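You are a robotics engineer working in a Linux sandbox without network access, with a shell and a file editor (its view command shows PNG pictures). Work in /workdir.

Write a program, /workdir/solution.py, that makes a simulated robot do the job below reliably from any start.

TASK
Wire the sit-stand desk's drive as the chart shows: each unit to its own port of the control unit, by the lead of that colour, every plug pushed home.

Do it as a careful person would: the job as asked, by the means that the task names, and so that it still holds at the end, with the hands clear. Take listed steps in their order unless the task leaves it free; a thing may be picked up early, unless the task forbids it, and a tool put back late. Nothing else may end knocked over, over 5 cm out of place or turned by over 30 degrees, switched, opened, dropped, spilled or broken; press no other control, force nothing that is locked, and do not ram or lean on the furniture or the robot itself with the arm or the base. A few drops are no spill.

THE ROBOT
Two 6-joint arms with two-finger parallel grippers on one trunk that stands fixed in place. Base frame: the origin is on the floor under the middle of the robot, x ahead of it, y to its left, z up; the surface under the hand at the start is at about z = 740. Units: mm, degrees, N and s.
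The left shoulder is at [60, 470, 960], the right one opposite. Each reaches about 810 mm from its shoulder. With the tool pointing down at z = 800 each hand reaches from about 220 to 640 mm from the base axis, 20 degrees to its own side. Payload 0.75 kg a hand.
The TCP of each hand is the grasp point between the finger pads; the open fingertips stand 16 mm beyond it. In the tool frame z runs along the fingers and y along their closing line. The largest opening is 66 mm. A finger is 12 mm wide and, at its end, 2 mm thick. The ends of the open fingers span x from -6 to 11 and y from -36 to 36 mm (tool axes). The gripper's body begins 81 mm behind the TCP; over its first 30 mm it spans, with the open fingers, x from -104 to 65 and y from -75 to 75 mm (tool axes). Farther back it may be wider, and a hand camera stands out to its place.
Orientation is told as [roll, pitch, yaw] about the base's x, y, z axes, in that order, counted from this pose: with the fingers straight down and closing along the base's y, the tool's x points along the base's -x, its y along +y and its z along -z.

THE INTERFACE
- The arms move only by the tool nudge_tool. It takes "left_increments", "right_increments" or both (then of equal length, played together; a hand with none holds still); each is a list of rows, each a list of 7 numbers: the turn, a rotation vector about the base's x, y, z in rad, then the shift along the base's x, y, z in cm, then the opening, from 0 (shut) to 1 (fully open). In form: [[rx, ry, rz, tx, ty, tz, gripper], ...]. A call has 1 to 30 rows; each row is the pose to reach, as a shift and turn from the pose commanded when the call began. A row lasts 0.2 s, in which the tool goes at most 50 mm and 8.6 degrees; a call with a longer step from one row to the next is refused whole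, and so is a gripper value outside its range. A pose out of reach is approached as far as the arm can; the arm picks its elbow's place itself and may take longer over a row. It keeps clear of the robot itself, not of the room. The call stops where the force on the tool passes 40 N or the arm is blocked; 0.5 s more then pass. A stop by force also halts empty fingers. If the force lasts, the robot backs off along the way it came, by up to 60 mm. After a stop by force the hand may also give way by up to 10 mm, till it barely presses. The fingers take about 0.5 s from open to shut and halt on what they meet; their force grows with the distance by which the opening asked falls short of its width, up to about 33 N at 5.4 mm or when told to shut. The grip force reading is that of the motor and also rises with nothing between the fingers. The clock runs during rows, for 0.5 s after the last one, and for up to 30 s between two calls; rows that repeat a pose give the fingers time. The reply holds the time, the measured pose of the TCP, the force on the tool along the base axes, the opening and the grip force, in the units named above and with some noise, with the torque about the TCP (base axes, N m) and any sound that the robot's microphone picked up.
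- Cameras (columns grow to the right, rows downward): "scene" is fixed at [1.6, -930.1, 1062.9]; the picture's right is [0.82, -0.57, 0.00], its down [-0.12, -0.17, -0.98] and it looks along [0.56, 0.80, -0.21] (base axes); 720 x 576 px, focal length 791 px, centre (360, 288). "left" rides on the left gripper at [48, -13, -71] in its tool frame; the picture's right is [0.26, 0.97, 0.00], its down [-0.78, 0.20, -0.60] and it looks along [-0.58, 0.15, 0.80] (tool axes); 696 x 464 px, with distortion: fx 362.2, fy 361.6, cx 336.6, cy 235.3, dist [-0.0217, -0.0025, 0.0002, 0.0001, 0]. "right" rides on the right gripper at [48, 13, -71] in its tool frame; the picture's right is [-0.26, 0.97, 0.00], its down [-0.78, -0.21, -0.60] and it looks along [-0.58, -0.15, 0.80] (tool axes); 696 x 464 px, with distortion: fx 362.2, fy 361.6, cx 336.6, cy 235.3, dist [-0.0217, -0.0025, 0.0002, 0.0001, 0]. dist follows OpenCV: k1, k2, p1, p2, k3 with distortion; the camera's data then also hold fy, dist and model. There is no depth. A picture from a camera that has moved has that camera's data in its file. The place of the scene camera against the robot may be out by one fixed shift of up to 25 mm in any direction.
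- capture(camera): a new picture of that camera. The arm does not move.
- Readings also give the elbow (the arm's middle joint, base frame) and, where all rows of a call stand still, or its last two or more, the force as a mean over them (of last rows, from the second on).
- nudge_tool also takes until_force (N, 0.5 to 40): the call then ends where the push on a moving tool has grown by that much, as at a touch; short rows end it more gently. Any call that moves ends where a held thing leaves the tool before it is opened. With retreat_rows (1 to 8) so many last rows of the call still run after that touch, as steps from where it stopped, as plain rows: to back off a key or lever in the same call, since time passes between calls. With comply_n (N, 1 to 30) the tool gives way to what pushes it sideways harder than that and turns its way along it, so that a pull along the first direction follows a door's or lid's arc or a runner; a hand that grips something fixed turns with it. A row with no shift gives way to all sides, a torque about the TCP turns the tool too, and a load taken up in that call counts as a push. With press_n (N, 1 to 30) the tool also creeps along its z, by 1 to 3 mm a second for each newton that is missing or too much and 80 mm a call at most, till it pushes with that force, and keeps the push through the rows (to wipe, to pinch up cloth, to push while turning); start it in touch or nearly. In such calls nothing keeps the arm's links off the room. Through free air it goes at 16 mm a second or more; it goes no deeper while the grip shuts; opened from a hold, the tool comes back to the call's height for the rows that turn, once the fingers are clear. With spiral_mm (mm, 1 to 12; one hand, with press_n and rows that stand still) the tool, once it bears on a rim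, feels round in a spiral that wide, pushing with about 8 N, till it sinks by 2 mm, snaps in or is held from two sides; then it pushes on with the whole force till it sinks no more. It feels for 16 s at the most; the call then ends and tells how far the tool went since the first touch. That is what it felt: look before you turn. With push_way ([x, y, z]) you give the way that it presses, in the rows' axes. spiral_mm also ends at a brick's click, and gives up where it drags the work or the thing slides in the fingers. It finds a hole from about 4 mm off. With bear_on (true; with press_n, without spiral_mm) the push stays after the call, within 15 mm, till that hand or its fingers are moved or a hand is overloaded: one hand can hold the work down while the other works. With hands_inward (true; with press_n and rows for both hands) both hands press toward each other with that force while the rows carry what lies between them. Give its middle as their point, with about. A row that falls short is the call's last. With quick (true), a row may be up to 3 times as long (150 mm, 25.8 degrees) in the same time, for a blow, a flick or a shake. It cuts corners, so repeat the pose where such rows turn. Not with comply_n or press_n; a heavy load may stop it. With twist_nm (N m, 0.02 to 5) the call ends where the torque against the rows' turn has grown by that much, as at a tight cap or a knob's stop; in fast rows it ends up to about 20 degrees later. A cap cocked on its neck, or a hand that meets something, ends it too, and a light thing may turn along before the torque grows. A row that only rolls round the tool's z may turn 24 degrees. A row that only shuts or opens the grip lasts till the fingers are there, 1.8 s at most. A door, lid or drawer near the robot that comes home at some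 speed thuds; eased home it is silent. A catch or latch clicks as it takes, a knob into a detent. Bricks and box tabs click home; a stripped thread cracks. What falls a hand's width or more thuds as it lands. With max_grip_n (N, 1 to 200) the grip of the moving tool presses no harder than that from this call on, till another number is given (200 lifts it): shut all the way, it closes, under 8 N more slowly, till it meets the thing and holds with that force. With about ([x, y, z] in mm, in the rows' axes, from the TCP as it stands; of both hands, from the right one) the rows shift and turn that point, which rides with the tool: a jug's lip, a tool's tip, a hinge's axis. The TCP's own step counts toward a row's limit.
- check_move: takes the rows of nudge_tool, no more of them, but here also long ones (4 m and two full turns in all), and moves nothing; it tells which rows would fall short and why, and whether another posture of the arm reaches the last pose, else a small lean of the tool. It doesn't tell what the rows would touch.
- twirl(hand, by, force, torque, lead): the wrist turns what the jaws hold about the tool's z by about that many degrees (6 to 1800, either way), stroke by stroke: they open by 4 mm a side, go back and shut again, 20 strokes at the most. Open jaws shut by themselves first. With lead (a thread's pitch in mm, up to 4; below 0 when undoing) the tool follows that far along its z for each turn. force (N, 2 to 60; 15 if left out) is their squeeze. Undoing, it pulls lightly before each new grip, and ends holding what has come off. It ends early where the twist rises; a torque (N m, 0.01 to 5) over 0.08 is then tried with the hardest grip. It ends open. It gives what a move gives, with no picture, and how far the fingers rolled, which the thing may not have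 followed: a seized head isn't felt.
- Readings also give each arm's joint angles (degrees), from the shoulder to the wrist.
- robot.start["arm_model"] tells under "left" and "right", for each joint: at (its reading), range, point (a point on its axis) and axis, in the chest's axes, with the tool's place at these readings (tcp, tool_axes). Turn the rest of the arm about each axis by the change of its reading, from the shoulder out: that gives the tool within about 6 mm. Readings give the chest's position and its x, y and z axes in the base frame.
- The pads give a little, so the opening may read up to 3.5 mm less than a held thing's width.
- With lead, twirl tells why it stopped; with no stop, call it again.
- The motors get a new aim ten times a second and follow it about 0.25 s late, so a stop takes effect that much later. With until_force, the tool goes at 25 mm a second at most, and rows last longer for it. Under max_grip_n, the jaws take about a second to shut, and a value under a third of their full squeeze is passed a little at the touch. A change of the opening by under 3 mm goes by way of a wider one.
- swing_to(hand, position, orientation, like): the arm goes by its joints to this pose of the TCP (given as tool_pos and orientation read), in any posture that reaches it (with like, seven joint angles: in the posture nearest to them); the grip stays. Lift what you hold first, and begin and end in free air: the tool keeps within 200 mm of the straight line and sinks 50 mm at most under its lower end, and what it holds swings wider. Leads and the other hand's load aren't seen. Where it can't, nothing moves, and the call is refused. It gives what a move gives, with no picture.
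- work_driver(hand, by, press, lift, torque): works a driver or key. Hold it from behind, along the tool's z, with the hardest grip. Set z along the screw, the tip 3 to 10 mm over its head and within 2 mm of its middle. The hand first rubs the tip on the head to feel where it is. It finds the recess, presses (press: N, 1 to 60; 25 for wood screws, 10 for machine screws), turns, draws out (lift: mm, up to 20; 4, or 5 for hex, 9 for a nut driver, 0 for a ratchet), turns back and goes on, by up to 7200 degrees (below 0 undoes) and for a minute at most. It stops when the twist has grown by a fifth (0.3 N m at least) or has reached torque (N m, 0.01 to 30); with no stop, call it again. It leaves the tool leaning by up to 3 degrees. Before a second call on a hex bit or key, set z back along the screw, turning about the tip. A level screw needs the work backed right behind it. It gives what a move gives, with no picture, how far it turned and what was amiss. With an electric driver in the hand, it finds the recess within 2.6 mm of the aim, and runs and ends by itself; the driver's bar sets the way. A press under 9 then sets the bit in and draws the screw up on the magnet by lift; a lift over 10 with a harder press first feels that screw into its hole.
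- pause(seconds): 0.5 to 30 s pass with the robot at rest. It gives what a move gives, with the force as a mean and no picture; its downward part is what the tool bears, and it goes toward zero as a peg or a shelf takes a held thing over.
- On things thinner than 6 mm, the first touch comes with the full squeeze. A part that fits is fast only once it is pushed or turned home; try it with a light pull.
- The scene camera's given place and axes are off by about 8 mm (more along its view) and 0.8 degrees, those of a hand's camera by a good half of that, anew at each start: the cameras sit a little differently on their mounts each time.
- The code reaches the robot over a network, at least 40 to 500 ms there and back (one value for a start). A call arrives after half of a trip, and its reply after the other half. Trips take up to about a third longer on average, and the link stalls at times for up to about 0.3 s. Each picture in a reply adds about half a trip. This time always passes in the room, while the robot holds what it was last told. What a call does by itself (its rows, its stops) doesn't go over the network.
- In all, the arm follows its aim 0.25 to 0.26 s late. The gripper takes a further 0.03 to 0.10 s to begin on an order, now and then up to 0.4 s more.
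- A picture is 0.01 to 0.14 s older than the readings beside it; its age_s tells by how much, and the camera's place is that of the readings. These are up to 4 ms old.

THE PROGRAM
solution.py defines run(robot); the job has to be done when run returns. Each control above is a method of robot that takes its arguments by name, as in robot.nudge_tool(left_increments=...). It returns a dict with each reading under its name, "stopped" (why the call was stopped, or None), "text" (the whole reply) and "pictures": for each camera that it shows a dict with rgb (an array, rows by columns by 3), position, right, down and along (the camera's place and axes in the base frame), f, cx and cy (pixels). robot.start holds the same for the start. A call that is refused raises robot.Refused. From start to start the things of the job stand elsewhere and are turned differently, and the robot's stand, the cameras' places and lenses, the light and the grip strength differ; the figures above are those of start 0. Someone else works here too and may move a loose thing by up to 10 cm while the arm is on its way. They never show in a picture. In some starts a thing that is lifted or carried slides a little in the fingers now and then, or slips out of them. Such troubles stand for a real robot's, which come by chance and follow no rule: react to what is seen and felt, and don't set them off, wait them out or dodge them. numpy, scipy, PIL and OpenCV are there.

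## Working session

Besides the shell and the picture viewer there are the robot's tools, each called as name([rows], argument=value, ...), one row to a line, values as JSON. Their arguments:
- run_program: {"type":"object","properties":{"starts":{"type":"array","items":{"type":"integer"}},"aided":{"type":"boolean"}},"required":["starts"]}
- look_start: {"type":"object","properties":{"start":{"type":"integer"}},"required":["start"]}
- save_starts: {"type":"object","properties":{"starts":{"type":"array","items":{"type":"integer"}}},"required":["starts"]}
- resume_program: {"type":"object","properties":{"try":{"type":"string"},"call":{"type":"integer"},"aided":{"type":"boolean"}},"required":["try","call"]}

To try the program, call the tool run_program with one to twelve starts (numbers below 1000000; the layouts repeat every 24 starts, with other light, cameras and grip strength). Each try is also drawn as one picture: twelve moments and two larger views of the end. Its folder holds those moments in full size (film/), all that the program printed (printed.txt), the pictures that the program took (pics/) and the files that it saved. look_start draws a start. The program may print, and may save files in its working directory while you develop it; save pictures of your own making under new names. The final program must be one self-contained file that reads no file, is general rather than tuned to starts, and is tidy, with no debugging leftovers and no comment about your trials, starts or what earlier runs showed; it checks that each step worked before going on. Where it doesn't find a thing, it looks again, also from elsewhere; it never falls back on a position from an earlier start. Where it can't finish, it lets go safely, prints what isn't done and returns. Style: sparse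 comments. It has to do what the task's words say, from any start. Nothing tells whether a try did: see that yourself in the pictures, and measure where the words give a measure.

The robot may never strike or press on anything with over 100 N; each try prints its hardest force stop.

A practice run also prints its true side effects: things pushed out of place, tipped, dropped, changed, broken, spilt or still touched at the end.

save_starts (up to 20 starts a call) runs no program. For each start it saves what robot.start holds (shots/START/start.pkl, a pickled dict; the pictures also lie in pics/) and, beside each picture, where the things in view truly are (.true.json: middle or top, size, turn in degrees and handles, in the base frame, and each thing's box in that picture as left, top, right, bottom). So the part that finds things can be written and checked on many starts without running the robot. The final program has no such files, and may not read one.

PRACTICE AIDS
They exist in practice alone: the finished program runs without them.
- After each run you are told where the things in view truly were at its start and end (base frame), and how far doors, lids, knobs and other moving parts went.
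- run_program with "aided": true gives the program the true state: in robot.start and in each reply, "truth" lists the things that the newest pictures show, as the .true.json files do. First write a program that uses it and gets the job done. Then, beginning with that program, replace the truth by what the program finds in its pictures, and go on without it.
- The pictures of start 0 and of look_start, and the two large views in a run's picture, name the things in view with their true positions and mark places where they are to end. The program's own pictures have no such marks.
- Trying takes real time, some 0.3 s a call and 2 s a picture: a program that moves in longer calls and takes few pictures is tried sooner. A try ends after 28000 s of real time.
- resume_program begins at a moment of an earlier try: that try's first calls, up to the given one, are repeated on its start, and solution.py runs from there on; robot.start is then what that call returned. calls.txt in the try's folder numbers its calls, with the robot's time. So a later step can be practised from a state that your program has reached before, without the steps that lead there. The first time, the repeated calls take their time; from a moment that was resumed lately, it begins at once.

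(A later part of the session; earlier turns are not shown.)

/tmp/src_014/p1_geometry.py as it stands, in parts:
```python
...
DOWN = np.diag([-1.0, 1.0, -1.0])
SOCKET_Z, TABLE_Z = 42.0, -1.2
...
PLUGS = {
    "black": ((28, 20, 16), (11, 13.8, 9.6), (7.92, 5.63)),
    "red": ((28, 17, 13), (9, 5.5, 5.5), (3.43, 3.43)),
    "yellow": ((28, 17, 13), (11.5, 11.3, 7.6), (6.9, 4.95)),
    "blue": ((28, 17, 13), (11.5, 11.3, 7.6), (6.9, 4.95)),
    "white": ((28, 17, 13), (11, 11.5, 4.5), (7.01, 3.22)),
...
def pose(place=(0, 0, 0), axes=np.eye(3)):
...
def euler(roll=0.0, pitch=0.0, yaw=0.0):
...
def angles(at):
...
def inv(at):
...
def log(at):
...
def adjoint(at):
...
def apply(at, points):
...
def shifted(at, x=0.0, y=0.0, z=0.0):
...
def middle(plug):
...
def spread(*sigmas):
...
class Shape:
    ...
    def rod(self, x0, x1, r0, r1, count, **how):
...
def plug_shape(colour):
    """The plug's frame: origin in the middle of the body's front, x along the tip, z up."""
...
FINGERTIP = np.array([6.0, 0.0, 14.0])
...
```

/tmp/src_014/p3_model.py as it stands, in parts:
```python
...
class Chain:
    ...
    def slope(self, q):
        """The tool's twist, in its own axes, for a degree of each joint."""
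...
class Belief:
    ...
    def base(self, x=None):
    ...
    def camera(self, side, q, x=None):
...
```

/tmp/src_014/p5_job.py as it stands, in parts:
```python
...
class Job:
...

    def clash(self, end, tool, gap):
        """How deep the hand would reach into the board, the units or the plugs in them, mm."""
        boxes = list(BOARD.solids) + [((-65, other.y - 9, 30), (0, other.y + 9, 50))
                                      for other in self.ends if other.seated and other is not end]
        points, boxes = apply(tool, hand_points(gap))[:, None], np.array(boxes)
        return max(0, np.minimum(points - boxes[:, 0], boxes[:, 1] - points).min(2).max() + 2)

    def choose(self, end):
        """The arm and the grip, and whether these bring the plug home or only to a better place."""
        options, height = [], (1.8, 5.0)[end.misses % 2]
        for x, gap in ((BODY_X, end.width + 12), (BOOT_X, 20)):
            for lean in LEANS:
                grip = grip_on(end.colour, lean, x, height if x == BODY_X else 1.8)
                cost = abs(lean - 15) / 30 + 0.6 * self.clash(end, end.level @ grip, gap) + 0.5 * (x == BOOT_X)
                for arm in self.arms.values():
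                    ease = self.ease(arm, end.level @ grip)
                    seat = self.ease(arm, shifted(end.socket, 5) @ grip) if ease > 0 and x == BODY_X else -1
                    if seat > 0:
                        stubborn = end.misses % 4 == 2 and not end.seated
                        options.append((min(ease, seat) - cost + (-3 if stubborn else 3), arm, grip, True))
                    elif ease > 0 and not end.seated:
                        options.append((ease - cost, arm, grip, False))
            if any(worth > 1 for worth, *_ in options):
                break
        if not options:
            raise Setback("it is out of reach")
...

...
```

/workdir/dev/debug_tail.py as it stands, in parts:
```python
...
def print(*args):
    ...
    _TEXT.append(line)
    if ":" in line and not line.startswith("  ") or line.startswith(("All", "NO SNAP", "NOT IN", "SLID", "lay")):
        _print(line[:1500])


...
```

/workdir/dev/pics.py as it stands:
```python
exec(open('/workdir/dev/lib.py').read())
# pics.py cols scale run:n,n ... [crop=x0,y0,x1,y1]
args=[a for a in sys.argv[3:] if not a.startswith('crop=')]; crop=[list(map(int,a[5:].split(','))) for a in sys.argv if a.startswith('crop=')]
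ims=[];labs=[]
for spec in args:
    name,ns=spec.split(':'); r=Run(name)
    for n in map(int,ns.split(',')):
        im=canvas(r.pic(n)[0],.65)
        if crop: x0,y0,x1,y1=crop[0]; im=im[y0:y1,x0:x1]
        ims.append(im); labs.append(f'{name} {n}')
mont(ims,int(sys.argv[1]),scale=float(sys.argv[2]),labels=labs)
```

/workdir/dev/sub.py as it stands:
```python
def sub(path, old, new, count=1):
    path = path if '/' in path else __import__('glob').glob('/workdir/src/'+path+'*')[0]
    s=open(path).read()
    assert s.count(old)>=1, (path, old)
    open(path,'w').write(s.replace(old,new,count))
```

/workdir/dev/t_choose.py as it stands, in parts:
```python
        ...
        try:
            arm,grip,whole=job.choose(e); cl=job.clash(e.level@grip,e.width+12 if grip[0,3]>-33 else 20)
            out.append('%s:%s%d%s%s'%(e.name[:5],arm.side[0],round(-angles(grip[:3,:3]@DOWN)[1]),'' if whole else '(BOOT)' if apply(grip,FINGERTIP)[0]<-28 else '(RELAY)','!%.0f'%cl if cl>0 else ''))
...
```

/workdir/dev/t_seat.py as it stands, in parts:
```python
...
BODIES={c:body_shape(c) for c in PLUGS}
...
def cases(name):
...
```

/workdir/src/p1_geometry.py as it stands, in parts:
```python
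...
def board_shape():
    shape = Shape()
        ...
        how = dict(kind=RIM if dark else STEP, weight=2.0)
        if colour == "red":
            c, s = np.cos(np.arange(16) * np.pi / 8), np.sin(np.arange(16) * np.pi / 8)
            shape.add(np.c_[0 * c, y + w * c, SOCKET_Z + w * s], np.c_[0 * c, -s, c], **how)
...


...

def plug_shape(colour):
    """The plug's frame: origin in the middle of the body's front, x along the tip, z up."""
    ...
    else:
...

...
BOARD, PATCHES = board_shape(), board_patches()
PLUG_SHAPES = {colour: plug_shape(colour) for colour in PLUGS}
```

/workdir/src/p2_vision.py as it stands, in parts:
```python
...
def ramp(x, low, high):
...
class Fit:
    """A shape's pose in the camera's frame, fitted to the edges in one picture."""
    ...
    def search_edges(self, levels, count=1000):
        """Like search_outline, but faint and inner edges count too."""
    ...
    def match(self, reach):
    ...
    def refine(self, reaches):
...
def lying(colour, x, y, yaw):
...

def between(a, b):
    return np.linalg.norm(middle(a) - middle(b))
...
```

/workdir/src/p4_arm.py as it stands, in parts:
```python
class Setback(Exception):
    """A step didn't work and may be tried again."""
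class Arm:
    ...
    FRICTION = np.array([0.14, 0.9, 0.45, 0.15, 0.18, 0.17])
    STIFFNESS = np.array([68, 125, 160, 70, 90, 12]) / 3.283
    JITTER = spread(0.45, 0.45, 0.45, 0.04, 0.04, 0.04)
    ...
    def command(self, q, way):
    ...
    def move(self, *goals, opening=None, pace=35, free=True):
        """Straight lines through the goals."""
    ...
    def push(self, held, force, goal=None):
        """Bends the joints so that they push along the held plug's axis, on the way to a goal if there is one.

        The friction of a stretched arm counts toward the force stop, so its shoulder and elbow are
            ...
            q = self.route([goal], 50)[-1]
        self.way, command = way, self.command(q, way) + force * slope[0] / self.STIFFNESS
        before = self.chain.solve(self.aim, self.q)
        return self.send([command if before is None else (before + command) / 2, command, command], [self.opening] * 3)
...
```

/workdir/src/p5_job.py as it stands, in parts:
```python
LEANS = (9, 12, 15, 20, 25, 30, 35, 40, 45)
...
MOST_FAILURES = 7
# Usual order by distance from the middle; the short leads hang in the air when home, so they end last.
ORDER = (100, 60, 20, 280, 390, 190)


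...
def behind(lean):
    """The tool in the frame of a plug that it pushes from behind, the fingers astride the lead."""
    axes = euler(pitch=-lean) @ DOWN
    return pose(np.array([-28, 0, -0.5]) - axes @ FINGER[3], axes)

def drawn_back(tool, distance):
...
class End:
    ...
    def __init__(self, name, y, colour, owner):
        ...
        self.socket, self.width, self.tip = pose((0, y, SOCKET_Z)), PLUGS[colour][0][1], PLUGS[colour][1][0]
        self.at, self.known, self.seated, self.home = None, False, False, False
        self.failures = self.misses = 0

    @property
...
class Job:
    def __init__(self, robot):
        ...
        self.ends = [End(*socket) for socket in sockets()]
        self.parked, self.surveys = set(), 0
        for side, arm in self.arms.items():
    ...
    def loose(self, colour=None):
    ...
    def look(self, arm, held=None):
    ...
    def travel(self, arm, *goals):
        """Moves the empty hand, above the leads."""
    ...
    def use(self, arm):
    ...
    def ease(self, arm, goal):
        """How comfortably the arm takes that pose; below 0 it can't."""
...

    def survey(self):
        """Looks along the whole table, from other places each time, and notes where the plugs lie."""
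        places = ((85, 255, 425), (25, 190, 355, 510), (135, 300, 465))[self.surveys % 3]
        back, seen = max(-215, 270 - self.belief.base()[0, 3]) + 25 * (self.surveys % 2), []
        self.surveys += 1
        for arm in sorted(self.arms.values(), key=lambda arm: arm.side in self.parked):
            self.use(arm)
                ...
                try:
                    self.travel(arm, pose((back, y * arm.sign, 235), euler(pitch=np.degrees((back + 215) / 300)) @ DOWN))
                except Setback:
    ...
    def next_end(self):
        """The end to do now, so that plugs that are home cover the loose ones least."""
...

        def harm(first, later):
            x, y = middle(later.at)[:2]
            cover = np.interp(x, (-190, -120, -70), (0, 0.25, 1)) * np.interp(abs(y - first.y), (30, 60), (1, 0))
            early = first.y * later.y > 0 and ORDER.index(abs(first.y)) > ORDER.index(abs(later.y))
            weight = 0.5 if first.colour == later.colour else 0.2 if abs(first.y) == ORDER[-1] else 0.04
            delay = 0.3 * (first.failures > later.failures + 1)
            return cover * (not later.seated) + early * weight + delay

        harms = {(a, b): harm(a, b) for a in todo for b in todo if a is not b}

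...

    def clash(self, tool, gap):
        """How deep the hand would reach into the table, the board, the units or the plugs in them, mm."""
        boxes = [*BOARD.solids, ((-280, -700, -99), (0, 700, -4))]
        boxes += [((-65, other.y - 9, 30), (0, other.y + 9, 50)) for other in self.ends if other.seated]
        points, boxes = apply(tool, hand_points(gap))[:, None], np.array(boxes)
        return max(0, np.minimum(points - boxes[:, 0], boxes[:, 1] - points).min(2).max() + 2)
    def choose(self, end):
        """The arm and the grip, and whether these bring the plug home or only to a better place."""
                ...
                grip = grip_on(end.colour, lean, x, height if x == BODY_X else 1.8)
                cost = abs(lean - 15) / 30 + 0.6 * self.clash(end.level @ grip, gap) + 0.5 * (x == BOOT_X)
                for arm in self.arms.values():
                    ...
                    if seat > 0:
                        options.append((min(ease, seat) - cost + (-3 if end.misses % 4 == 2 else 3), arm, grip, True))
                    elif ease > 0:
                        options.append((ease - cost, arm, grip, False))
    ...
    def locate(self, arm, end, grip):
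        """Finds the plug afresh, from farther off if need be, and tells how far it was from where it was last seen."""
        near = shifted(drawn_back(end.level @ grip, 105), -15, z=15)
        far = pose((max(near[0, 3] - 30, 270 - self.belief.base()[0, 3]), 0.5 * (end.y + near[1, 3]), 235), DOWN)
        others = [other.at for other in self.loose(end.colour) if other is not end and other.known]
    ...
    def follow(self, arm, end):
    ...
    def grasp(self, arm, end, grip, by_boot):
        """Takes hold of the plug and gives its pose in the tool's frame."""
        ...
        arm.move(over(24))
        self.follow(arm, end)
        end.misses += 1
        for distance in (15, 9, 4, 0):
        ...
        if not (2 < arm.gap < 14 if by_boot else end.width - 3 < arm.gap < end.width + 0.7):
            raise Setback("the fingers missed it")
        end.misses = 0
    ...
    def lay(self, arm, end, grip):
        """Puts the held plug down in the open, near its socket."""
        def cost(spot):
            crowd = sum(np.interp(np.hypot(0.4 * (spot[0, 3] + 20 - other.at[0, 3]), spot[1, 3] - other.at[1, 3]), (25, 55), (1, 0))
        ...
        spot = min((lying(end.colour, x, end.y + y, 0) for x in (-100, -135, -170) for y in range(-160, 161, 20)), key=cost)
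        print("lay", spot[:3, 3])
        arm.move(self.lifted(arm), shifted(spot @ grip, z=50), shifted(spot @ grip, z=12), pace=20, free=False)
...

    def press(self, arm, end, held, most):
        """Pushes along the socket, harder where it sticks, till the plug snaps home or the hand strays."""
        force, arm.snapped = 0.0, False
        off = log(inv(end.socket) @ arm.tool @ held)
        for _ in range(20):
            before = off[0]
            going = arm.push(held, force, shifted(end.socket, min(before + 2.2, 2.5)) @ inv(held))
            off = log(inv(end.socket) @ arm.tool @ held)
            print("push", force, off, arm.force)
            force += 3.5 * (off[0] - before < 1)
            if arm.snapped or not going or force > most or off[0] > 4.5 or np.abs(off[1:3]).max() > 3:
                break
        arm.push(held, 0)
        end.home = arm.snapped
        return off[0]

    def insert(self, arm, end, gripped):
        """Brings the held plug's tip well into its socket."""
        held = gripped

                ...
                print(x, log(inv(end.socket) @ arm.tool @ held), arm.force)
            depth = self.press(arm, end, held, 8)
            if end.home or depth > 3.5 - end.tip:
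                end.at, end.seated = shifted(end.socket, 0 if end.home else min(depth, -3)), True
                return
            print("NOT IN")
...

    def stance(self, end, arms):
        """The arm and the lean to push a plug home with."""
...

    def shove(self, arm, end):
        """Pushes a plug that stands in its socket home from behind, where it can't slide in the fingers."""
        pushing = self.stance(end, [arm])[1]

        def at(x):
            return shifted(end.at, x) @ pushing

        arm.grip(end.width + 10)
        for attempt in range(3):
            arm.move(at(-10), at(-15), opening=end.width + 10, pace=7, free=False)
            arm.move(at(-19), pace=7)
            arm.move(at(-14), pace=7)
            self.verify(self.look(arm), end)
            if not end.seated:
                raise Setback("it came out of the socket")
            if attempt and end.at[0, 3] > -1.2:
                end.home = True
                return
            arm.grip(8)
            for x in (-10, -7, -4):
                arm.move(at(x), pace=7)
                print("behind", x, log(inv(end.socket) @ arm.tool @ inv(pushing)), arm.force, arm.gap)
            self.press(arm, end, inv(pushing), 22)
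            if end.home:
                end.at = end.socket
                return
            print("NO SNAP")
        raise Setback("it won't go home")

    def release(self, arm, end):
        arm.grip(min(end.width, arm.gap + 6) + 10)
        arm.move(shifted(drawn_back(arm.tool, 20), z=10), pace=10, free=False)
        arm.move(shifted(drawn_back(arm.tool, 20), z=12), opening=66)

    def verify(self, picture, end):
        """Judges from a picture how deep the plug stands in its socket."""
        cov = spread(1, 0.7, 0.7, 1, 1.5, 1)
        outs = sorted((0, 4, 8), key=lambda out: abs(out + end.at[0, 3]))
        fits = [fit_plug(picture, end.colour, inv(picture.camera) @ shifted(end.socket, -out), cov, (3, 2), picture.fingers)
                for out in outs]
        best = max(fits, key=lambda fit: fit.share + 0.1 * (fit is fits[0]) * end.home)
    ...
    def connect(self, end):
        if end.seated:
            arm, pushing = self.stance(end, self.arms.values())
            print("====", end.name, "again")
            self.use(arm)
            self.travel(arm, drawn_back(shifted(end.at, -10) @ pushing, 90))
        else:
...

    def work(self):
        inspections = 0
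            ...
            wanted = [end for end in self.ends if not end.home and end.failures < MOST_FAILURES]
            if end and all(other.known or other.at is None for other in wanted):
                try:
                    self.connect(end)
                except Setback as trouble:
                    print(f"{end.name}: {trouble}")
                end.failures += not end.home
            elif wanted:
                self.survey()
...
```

View /tmp/m0.png

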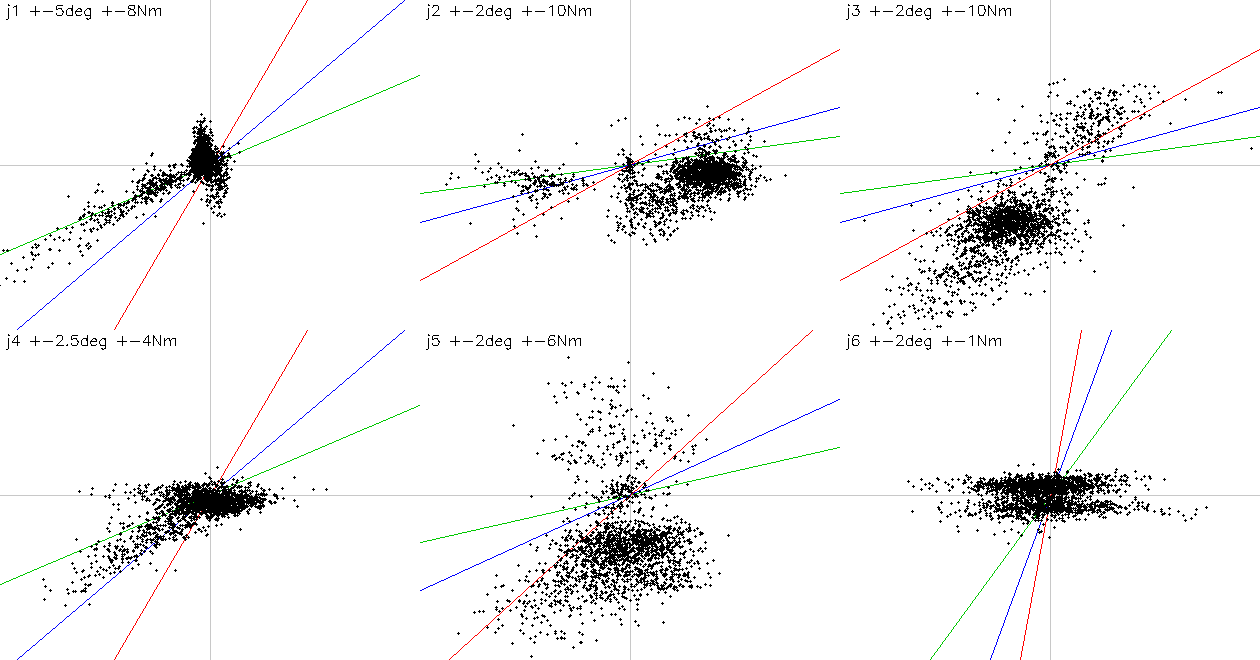

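```bash
cd /workdir && grep -n -E "^  [ ]?[a-zA-Z]|====|^found" runs/015_start9/debug.txt | grep -v "board" | head -44 | cut -c1-110; python dev/pics.py 3 0.75 015_start8:42,43,45 015_start9:1,2,3,4,5,6
```

```text
14:   M1 black [-74.04  42.61   6.37] [-2.24 -0.53  1.95]
15:   left column black [-94.57 432.57   6.4 ] [ 0.63 -0.66  3.37]
16:   M2 black [-23.39 -86.41   6.27] [-2.49 -0.19  6.17]
17:   right column black [  41.11 -470.64    6.05] [0.85 0.42 8.4 ]
18:   DC red [-27.54  94.75   4.67] [3.41 0.59 0.38]
19:   power supply red [-25.34 373.73   4.66] [-4.23  0.28 -1.35]
20:   SENSE yellow [-43.63 137.32   4.82] [ 5.39  0.38 -0.57]
21:   bump sensor yellow [-36.36 307.48   4.57] [ 5.5   1.07 -0.55]
22:   KEYS blue [-48.88  -4.     4.38] [-1.2   1.89 -7.1 ]
23:   keypad blue [ -39.75 -275.26    4.58] [-2.08  1.01 -3.76]
24:   USB white [ -45.8  -158.51    4.5 ] [-2.67  1.01 -0.45]
25:   charge pad white [ -42.7  -329.04    4.69] [-2.28  0.84  0.36]
28:found 0.6 [-23.98 -86.25   6.37] [-1.14 -0.05  6.8 ]
29:==== M2 black right 15 True [-13.83   0.    10.63]
61:found 15.1 [-63.23  -7.6    5.09] [-3.1  -1.4  -3.36]
63:found 0.3 [-63.04  -7.27   5.04] [-1.59 -0.8  -3.14]
64:==== KEYS blue right 15 True [-13.83   0.    12.13]
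109:found 1.4 [ -46.8  -157.5     5.31] [-1.14 -0.69  0.19]
110:==== USB white right 15 True [-13.83   0.    12.13]
146:found 1.8 [  40.85 -471.08    6.96] [-8.88 -0.12  0.15]
147:==== right column black right 25 False [-35.48   0.    11.36]
155:found 7.3 [-103.95 -564.79    7.11] [ -1.41  -0.06 -33.35]
156:==== right column black right 9 True [-12.26   0.     9.95]
189:found 96.5 [ -73.89 -246.45    4.36] [  2.45   1.36 -45.31]
192:found 1.1 [ -73.68 -247.68    5.  ] [ -0.44  -1.1  -46.17]
193:==== charge pad white right 15 True [-13.83   0.    12.13]
256:found 0.4 [-27.71  94.85   4.56] [ 2.07 -0.37 -0.04]
257:==== DC red left 20 True [-15.15   0.    12.56]
302:found 1.0 [-73.1   42.99   6.18] [-0.35 -0.02  2.95]
303:==== M1 black right 25 True [-16.48   0.    11.36]
352:found 1.5 [-42.41 136.08   4.31] [-0.29  1.84 -2.55]
354:found 3.1 [-39.49 136.61   3.54] [ 1.24  1.03 -2.19]
355:==== SENSE yellow left 45 True [-21.66   0.    13.05]
423:==== SENSE again
466:found 116.8 [-79.36 204.1    4.68] [-5.1  -0.03 23.44]
468:found 1.7 [-78.2  205.38   4.88] [ 0.14 -1.29 24.08]
469:==== bump sensor yellow left 15 True [-13.83   0.    12.13]
504:found 131.7 [-93.83 254.19   4.94] [ -1.35  -0.47 -27.51]
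507:found 1.3 [-92.49 254.98   4.38] [  2.21   0.16 -26.08]
508:==== power supply red left 15 True [-13.83   0.    12.13]
542:found 0.5 [-94.55 432.8    6.03] [ 0.78 -0.44  2.84]
543:==== left column black left 12 True [-13.04   0.    10.31]
575:found 112.1 [ -64.97 -148.82    4.33] [-1.62  4.94 99.29]
578:found 1.8 [ -66.06 -149.79    5.11] [-3.08  0.93 97.65]
```

View /tmp/m0.png

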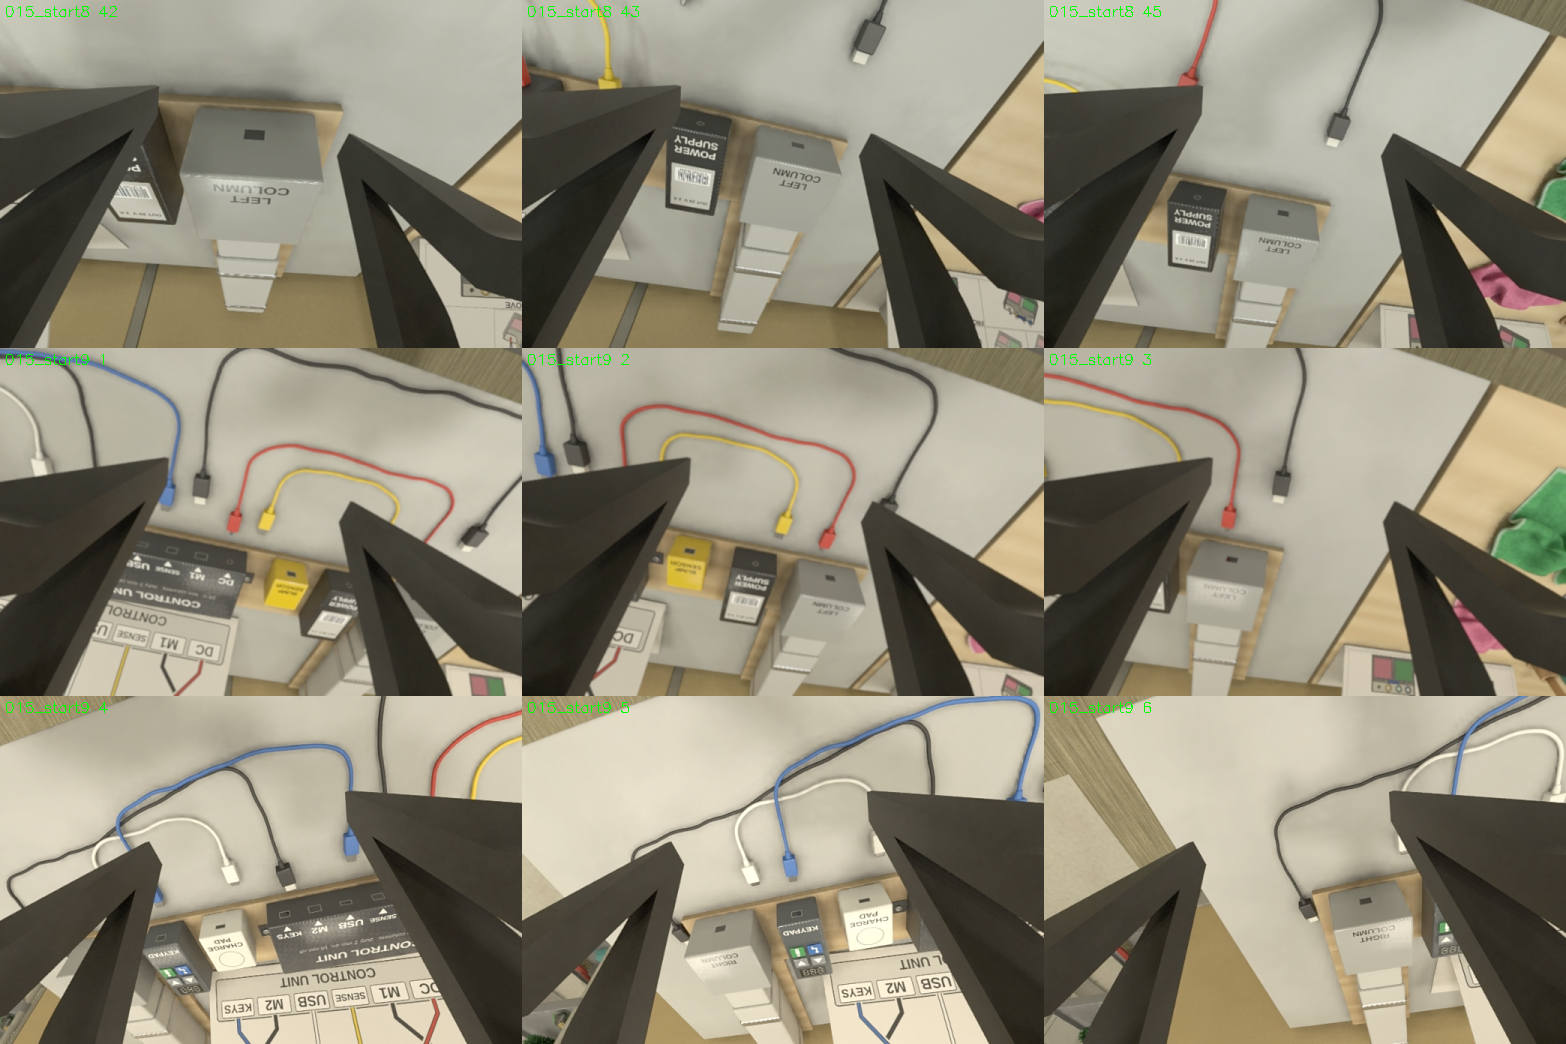

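```bash
cd /workdir && cat > dev/t_seat3.py <<'EOF'
exec(open('/workdir/dev/t_seat.py').read().split("if __name__")[0])
rows=[]
NOT={('t1',53),('t1',91,'M2'),('t3',48),('t3',87,'bump sensor'),('t3',94)}
def fit2(pic,end,out,pitch,cov):
    about=adjoint(pose((out,0,0)))
    f=Fit(pic,BODIES[end.colour],inv(pic.camera)@end.socket@pose((0,0,0),euler(pitch=pitch))@pose((-out,0,0)),about@cov@about.T,end.colour,pic.fingers)
    return f.search_edges((4,3,2,2),250).refine((3,2,2))
for name in sys.argv[1:]:
    for r,n,end,home in cases(name):
        if not home: continue
        pic,p=r.pic(n)
        fs=[fit2(pic,end,o,0,spread(0.3,0.4,0.3,1.5,1.2,2.5)) for o in (0,2,4.5)]+[fit2(pic,end,6,-15,spread(1,.5,1,2,6,3))]
        rate=np.array([f.score+0.3*f.share for f in fs]); t=name[-2:]
        bad=(t,n) in NOT or (t,n,end.name) in NOT or (t=='t8' and end.name=='KEYS')
        eye=pic.camera[:3,3]-(0,end.y,48); el=np.degrees(np.arctan2(eye[2],-eye[0]))
        rows.append((end.colour,bad,el>45,*(rate[0]-rate[1:])))
        if bad or (rate[0]-rate[1:]).min()<-0.005: print(t,n,end.name,'NOT' if bad else 'home','el %.0f'%el,(rate[0]-rate[1:]).round(3),round(fs[0].share,2),fs[0].count)
for c in PLUGS:
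  for hi in (0,1):
    v=np.array([r[3:] for r in rows if r[0]==c and not r[1] and r[2]==hi]); print(c,hi,len(v),np.percentile(v,(0,20,50),axis=0).T.round(2).tolist() if len(v) else '')
EOF
python dev/t_seat3.py 015_start{1,3,4,5,8,9}
```

```text
t1 53 M2 NOT el 37 [-0.06  0.04  0.02] 0.57 83
t1 91 M2 NOT el 50 [-0.09 -0.14 -0.14] 0.6 84
t3 48 bump sensor NOT el 34 [-0.13 -0.16 -0.16] 0.63 81
t3 87 bump sensor NOT el 49 [-0.14 -0.3  -0.27] 0.63 80
t3 94 bump sensor NOT el 34 [-0.11 -0.11 -0.1 ] 0.53 82
t8 82 KEYS NOT el 45 [-0.12 -0.02  0.09] 0.53 83
t8 112 USB home el 49 [-0.03  0.12  0.04] 0.79 81
t8 112 KEYS NOT el 49 [-0.16 -0.08 -0.08] 0.63 80
t9 73 SENSE home el 43 [-0.01  0.2   0.15] 0.79 81
black 0 16 [[0.04, 0.05, 0.07], [0.22, 0.29, 0.32], [0.16, 0.19, 0.3]]
black 1 37 [[0.04, 0.06, 0.09], [0.27, 0.32, 0.34], [0.14, 0.29, 0.33]]
red 0 12 [[0.03, 0.05, 0.07], [0.24, 0.3, 0.37], [0.1, 0.14, 0.21]]
red 1 16 [[0.02, 0.04, 0.07], [0.33, 0.41, 0.45], [0.12, 0.26, 0.44]]
yellow 0 12 [[-0.01, 0.01, 0.04], [0.16, 0.2, 0.3], [0.03, 0.11, 0.14]]
yellow 1 15 [[-0.0, 0.02, 0.05], [0.21, 0.32, 0.36], [0.11, 0.18, 0.28]]
blue 0 9 [[0.02, 0.04, 0.06], [0.3, 0.35, 0.37], [0.08, 0.13, 0.16]]
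blue 1 17 [[0.01, 0.03, 0.07], [0.36, 0.38, 0.45], [0.11, 0.25, 0.44]]
white 0 11 [[0.01, 0.02, 0.03], [0.18, 0.2, 0.23], [0.04, 0.1, 0.17]]
white 1 15 [[-0.03, 0.01, 0.03], [0.12, 0.27, 0.32], [0.05, 0.11, 0.21]]
```

```bash
cd /workdir && python - <<'EOF'
import sys; sys.path.insert(0,'/workdir/dev')
from sub import sub
sub('p1','def plug_shape(colour):','def plug_shape(colour, seated=False):')
sub('p1','''    if colour == "red":
        shape.rod(0, tip - 2''','''    if seated:
        return shape
    if colour == "red":
        shape.rod(0, tip - 2''')
sub('p1','''PLUG_SHAPES = {colour: plug_shape(colour) for colour in PLUGS}''','''PLUG_SHAPES, SEATED_SHAPES = ({colour: plug_shape(colour, seated) for colour in PLUGS} for seated in (False, True))''')
sub('p2','''def between(a, b):''','''def fit_seated(picture, colour, socket, out, droop=0):
    """A plug that stands so far out of its socket, in the camera's frame."""
    prior, about = inv(picture.camera) @ socket @ pose(axes=euler(pitch=-droop)) @ pose((-out, 0, 0)), adjoint(pose((out, 0, 0)))
    cov = spread(1, 0.5, 1, 2, 7, 3) if droop else spread(0.3, 0.4, 0.3, 1.5, 1.2, 2.5)
    fit = Fit(picture, SEATED_SHAPES[colour], prior, about @ cov @ about.T, colour, picture.fingers)
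    return fit.search_edges((6, 5, 4, 3, 2) if droop else (4, 3, 2, 2), 600 if droop else 250).refine((3, 2, 2))


def between(a, b):''')
sub('p4','[68, 125, 160, 70, 90, 12]','[62, 125, 160, 70, 115, 12]')
sub('p4','''        self.way, command = way, self.command(q, way) + force * slope[0] / self.STIFFNESS
''','''        back = np.zeros(2) if goal is None else np.clip((inv(self.tool @ held) @ goal @ held)[1:3, 3], -3, 3)
        load = np.r_[force, min(abs(force), 10) * back * (0.2, 0.1)]
        self.way, command = way, self.command(q, way) + load @ slope[:3] / self.STIFFNESS
''')
sub('p4','''        """Bends the joints so that they push along the held plug's axis, on the way to a goal if there is one.
''','''        """Bends the joints so that they push along the held plug's axis, steering toward a goal if there is one.
''')

p='/workdir/src/p5_job.py'
sub(p,'np.array([-28, 0, -0.5])','np.array([-30, 0, -1])')
sub(p,'''# Usual order by distance from the middle; the short leads hang in the air when home, so they end last.
ORDER = (100, 60, 20, 280, 390, 190)
''','''# Sockets by their distance from the middle, in the usual order. The short leads hang in the air
# once they are plugged in, so they come last; till then their plugs may wait at the places given.
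ORDER = (100, 60, 20, 280, 390, 190)
SHORT = {20: 150, 190: 215}
''')
sub(p,'''        self.at, self.known, self.seated, self.home = None, False, False, False
        self.failures = self.misses = 0
''','''        self.at, self.known, self.seated, self.snapped, self.home = None, False, False, False, False
        self.failures = self.misses = self.shifts = 0

    def covers(self, plug):
        """How much this end, once it is home, is in the way of gripping that plug, from 0 to 1."""
        x, y = middle(plug)[:2]
        width = np.interp(x, (-75, -50), (22, 35))
        return ramp(x, -200, -160) * (1 - ramp(abs(y - self.y), width, width + 12))
''')
sub(p,'self.parked, self.surveys = set(), 0','self.parked, self.surveys, self.stirred = set(), 0, False')
sub(p,'''    def survey(self):
        """Looks along the whole table, from other places each time, and notes where the plugs lie."""
        places = ((85, 255, 425), (25, 190, 355, 510), (135, 300, 465))[self.surveys % 3]
        back, seen = max(-215, 270 - self.belief.base()[0, 3]) + 25 * (self.surveys % 2), []
        self.surveys += 1
''','''    def overview(self, y, ahead=0):
        x = max(-215, 270 - self.belief.base()[0, 3]) + ahead
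        return pose((x, y, 235), euler(pitch=np.degrees((x + 215) / 300)) @ DOWN)

    def survey(self):
        """Looks along the whole table, from other places each time, and notes where the plugs lie."""
        places, ahead = ((85, 255, 425), (25, 190, 355, 510), (135, 300, 465))[self.surveys % 3], 25 * (self.surveys % 2)
        self.surveys, self.stirred, seen = self.surveys + 1, False, []
''')
sub(p,'self.travel(arm, pose((back, y * arm.sign, 235), euler(pitch=np.degrees((back + 215) / 300)) @ DOWN))','self.travel(arm, self.overview(y * arm.sign, ahead))')
s=open(p).read()
a=s.index('        def harm(first, later):'); b=s.index('        harms = {')
s=s[:a]+'''        def harm(first, later):
            early = ORDER.index(abs(first.y)) > ORDER.index(abs(later.y))
            weighty = first.y * later.y > 0 and (abs(first.y) in SHORT or first.inner != later.inner)
            cover = 0 if later.seated else first.covers(later.at)
            return 0.3 * cover + early * (0.4 if weighty else 0.02) + 0.5 * (first.failures > later.failures + 1)

'''+s[b:]
a=s.index('    def press(self, arm, end, held, most):'); b=s.index('    def insert(self, arm, end, gripped):')
s=s[:a]+'''    def press(self, arm, end, held, most):
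        """Pushes along the socket, harder where it sticks, till the plug snaps. Tells whether it pushed its hardest."""
        force, arm.snapped = 0.0, False
        off = log(inv(end.socket) @ arm.tool @ held)
        for _ in range(20):
            before = off[0]
            going = arm.push(held, force, shifted(end.socket, min(before + (1.5 if force else 2.2), 3)) @ inv(held))
            off = log(inv(end.socket) @ arm.tool @ held)
            print("push", force, off, arm.force)
            force += 3.5 * (off[0] - before < 0.9 and off[0] < 2)
            if arm.snapped or not going or force > (most if off[0] > 3 - end.tip else 8):
                break
            if off[0] > 4 or np.abs(off[1:3]).max() > 4.5:
                break
        arm.push(held, 0)
        end.snapped |= arm.snapped
        return off[0], force > most

'''+s[b:]
a=s.index('    def stance(self, end, arms):'); b=s.index('    def work(self):')
s=s[:a]+'''    def shove(self, arm, end):
        """Pushes a plug that stands in its socket home from behind, where it can't slide in the fingers."""
        lean = max(LEANS, key=lambda lean: self.ease(arm, end.socket @ behind(lean)) - abs(lean - 24) / 25)

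        def at(x):
            return shifted(end.socket, end.at[0, 3] + x, z=max(-3, middle(end.at)[2] - SOCKET_Z)) @ behind(lean)

        arm.grip(end.width + 10)
        for _ in range(3):
            arm.move(at(-8), at(-14), opening=end.width + 10, pace=7, free=False)
            arm.move(at(-18), pace=7)
            arm.move(at(-13), pace=7)
            self.verify(self.look(arm), end)
            if angles(end.at)[1] < -9:
                raise Setback("it droops in the socket")
            arm.move(at(-9), pace=7)
            arm.grip(9.5)
            for x in (-6, -3):
                arm.move(at(x), pace=7, free=False)
                print("behind", x, log(inv(end.socket) @ arm.tool @ inv(behind(lean))), arm.force, arm.gap)
            _, hardest = self.press(arm, end, inv(behind(lean)), 15 if end.snapped else 25)
            if arm.snapped or hardest:
                return
            print("NO SNAP")

    def release(self, arm, end):
        arm.grip(min(end.width, arm.gap + 6) + 10)
        arm.move(shifted(drawn_back(arm.tool, 20), z=10), pace=10, free=False)
        arm.move(shifted(drawn_back(arm.tool, 20), z=12), opening=66)

    def look_down(self, y, arms):
        """A picture from above the sockets about that y."""
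        views = [(self.ease(arm, view) - abs(lean - 12) / 30, arm, view) for arm in arms for lean in LEANS
                 for view in [pose((-10 - 1.4 * lean, y, 112), euler(pitch=-lean) @ DOWN)]]
        _, arm, view = max(views, key=lambda option: option[0])
        self.use(arm)
        self.travel(arm, view)
        return self.look(arm)

    def verify(self, picture, end):
        """Judges from a picture, and by the snap, how the plug stands in its socket."""
        fits = [fit_seated(picture, end.colour, end.socket, *how) for how in ((0,), (2,), (4.5,), (6, 15))]
        trust = 0.035 + 0.02 * end.failures if end.snapped else 0.02 * end.failures - 0.05
        ratings = np.array([fit.score + 0.3 * fit.share for fit in fits]) + (trust, 0, 0, -0.06)
        best = fits[np.argmax(ratings)]
        print("seat", end.name, end.snapped, ratings, round(best.share, 2), best.count, log(inv(end.socket) @ picture.camera @ best.at))
        if best.share > 0.45 and best.count > 40:
            end.home = best is fits[0]
            end.at = end.socket if end.home else picture.camera @ best.at
        else:
            end.home = end.snapped and (end.failures > 0 or best.count <= 40)

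    def approach(self, end):
        """Brings the best arm above the plug."""
        arm, moved = None, np.inf
        for _ in range(5):
            chosen, grip, whole = self.choose(end)
            if chosen is arm and moved < 12:
                print("====", end.name, end.colour, arm.side, round(-angles(grip[:3, :3] @ DOWN)[1]), whole, end.seated, grip[:3, 3])
                return arm, grip, whole
            arm = chosen
            self.use(arm)
            if end.seated:
                self.travel(arm, drawn_back(end.level @ grip, 90))
            moved = 0 if end.seated else self.locate(arm, end, grip)
        raise Setback("it doesn't lie still")

    def carry(self, arm, end, grip, held, whole):
        try:
            arm.move(shifted(arm.tool, 0.3 * min(0, -70 - end.at[0, 3]), z=10), pace=6)
            if whole:
                self.insert(arm, end, held)
        finally:
            if arm.gap < 1.5 or "left the tool" in str(arm.reply["stopped"]):
                end.known = False
            elif not end.seated:
                self.lay(arm, end, grip)

    def handle(self, end, aside=False):
        """Takes a plug home, or only aside."""
        arm, grip, whole = self.approach(end)
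        try:
            held = self.grasp(arm, end, grip, apply(grip, FINGERTIP)[0] < -28)
            if end.seated:
                arm.move(shifted(end.socket, end.at[0, 3]) @ inv(held), pace=3, free=False)
                self.press(arm, end, held, 15)
            else:
                self.stirred |= end.inner
                self.carry(arm, end, grip, held, whole and not aside)
            if end.seated and not arm.snapped:
                self.shove(arm, end)
        finally:
            self.release(arm, end)
        if end.seated:
            self.verify(self.look_down(end.y, [arm]), end)

    def connect(self, end):
        for other in self.loose():
            if other is not end and other.known and other.shifts < 2 and not end.seated and end.covers(other.at) > 0.5:
                other.shifts += 1
                print("ASIDE", other.name)
                self.handle(other, aside=True)
                return
        end.failures += 1
        self.handle(end)
        end.failures -= end.home

    def inspect(self):
        """A last look at every plug that is thought to be home."""
        for y in (390, 235, 60, -60, -235, -390):
            picture = self.look_down(y, self.arms.values())
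            for end in self.ends:
                if end.home and abs(end.y - y) < 50:
                    self.verify(picture, end)

'''+s[b:]
open(p,'w').write(s)
sub(p,'''            depth = self.press(arm, end, held, 8)
            if end.home or depth > 3.5 - end.tip:
                end.at, end.seated = shifted(end.socket, 0 if end.home else min(depth, -3)), True
                return''','''            depth, _ = self.press(arm, end, held, 11)
            if arm.snapped or depth > 3.5 - end.tip:
                end.at, end.seated = shifted(end.socket, 0 if arm.snapped else -4.5), True
                return''')
sub(p,'''            if end and all(other.known or other.at is None for other in wanted):
                try:
                    self.connect(end)
                except Setback as trouble:
                    print(f"{end.name}: {trouble}")
                end.failures += not end.home
''','''            if end and all(other.known or other.at is None for other in wanted) and (end.inner or not self.stirred):
                try:
                    self.connect(end)
                except Setback as trouble:
                    print(f"{end.name}: {trouble}")
''')
# failures are counted before the attempt
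sub(p,'''        trust = 0.035 + 0.02 * end.failures if end.snapped else 0.02 * end.failures - 0.05
''','''        trust = 0.02 * max(end.failures - 1, 0) + (0.035 if end.snapped else -0.05)
''')
sub(p,'end.home = end.snapped and (end.failures > 0 or best.count <= 40)','end.home = end.snapped and (end.failures > 1 or best.count <= 40)')
sub(p,'for other in self.ends if other.seated]\n        points','for other in self.ends if other.seated and other is not end]\n        points')
sub(p,'def clash(self, tool, gap):','def clash(self, end, tool, gap):')
sub(p,'self.clash(end.level @ grip, gap)','self.clash(end, end.level @ grip, gap)')
sub('/workdir/dev/t_choose.py','job.clash(e.level','job.clash(e,e.level')
sub(p,'''                        options.append((min(ease, seat) - cost + (-3 if end.misses % 4 == 2 else 3), arm, grip, True))
                    elif ease > 0:''','''                        stubborn = end.misses % 4 == 2 and not end.seated
                        options.append((min(ease, seat) - cost + (-3 if stubborn else 3), arm, grip, True))
                    elif ease > 0 and not end.seated:''')
sub(p,'far = pose((max(near[0, 3] - 30, 270 - self.belief.base()[0, 3]), 0.5 * (end.y + near[1, 3]), 235), DOWN)','far = self.overview(0.5 * (end.y + near[1, 3]))')
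sub(p,'''        self.follow(arm, end)
        end.misses += 1''','''        if end.seated:
            self.look(arm)
        else:
            self.follow(arm, end)
        end.misses += 1''')
sub(p,'''            raise Setback("the fingers missed it")''','''            if end.seated and arm.gap < 8 and end.misses > 1:
                end.seated = end.snapped = end.known = False
            raise Setback("the fingers missed it")''')
s=open(p).read()
a=s.index('        def cost(spot):'); b=s.index('        print("lay"')
s=s[:a]+'''        others = [other for other in self.ends if other is not end]
        best_y = np.sign(end.y) * SHORT.get(abs(end.y), abs(end.y))

        def cost(spot):
            x, y = spot[:2, 3]
            crowd = sum(1 - ramp(np.hypot(0.4 * (x + 20 - other.at[0, 3]), y - other.at[1, 3]), 25, 55)
                        for other in others if other.known and not other.seated)
            cover = sum(other.covers(spot) for other in others if other.seated or other.colour != end.colour)
            way = (abs(y - best_y) + abs(x + 110)) / 150 + between(spot, end.at) / 400
            return crowd + cover + way + 9 * (abs(y) > 530 or self.ease(arm, spot @ grip) < 0.2)

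        spot = min((lying(end.colour, x, best_y + y, 0) for x in (-70, -100, -135, -170) for y in range(-150, 151, 15)), key=cost)
'''+s[b:]
open(p,'w').write(s)
sub('/workdir/dev/debug_tail.py','"NOT IN",','"NOT IN", "ASIDE",')
EOF
./build.sh; cat > dev/t_order.py <<'EOF'
exec(open('/workdir/dev/lib.py').read())
import re,io,contextlib
for name in sys.argv[1:]:
    st=pickle.load(open('shots/0/start.pkl','rb'))
    class R: start=st
    job=Job(R); by={e.name:e for e in job.ends}
    for line in open(f'runs/{name}/debug.txt'):
        m=re.match(r'   ([\w ]+) (black|red|yellow|blue|white) \[(.*)\] \[(.*)\]',line)
        if m and not by[m[1]].known:
            e=by[m[1]]; e.at,e.known=lying(e.colour,*map(float,m[3].split()[:2]),float(m[4].split()[2])),True
    out=[]
    while e:=job.next_end():
        out+=['(%s)'%o.name for o in job.loose() if o is not e and o.known and e.covers(o.at)>0.5]
        out.append(e.name[:5]); e.home=e.seated=True; e.at=e.socket
    print(name,*out)
EOF
python dev/t_order.py 015_start{1,3,4,5,8,9} 014_start2
```

```text
1497 solution.py
015_start1 KEYS M1 DC M2 SENSE USB power keypa left  right bump  charg
015_start3 (SENSE) DC KEYS M1 M2 SENSE USB (bump sensor) power keypa left  right bump  charg
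015_start4 (SENSE) DC KEYS M1 M2 SENSE USB (bump sensor) power keypa left  right bump  charg
015_start5 (SENSE) DC KEYS (SENSE) M1 M2 SENSE USB (bump sensor) power keypa left  right bump  charg
015_start8 DC (USB) KEYS M1 M2 SENSE USB power (charge pad) keypa left  right bump  charg
015_start9 DC M2 KEYS M1 SENSE USB (bump sensor) power keypa left  right bump  charg
014_start2 DC KEYS M1 M2 SENSE USB power keypa left  right bump  charg
```

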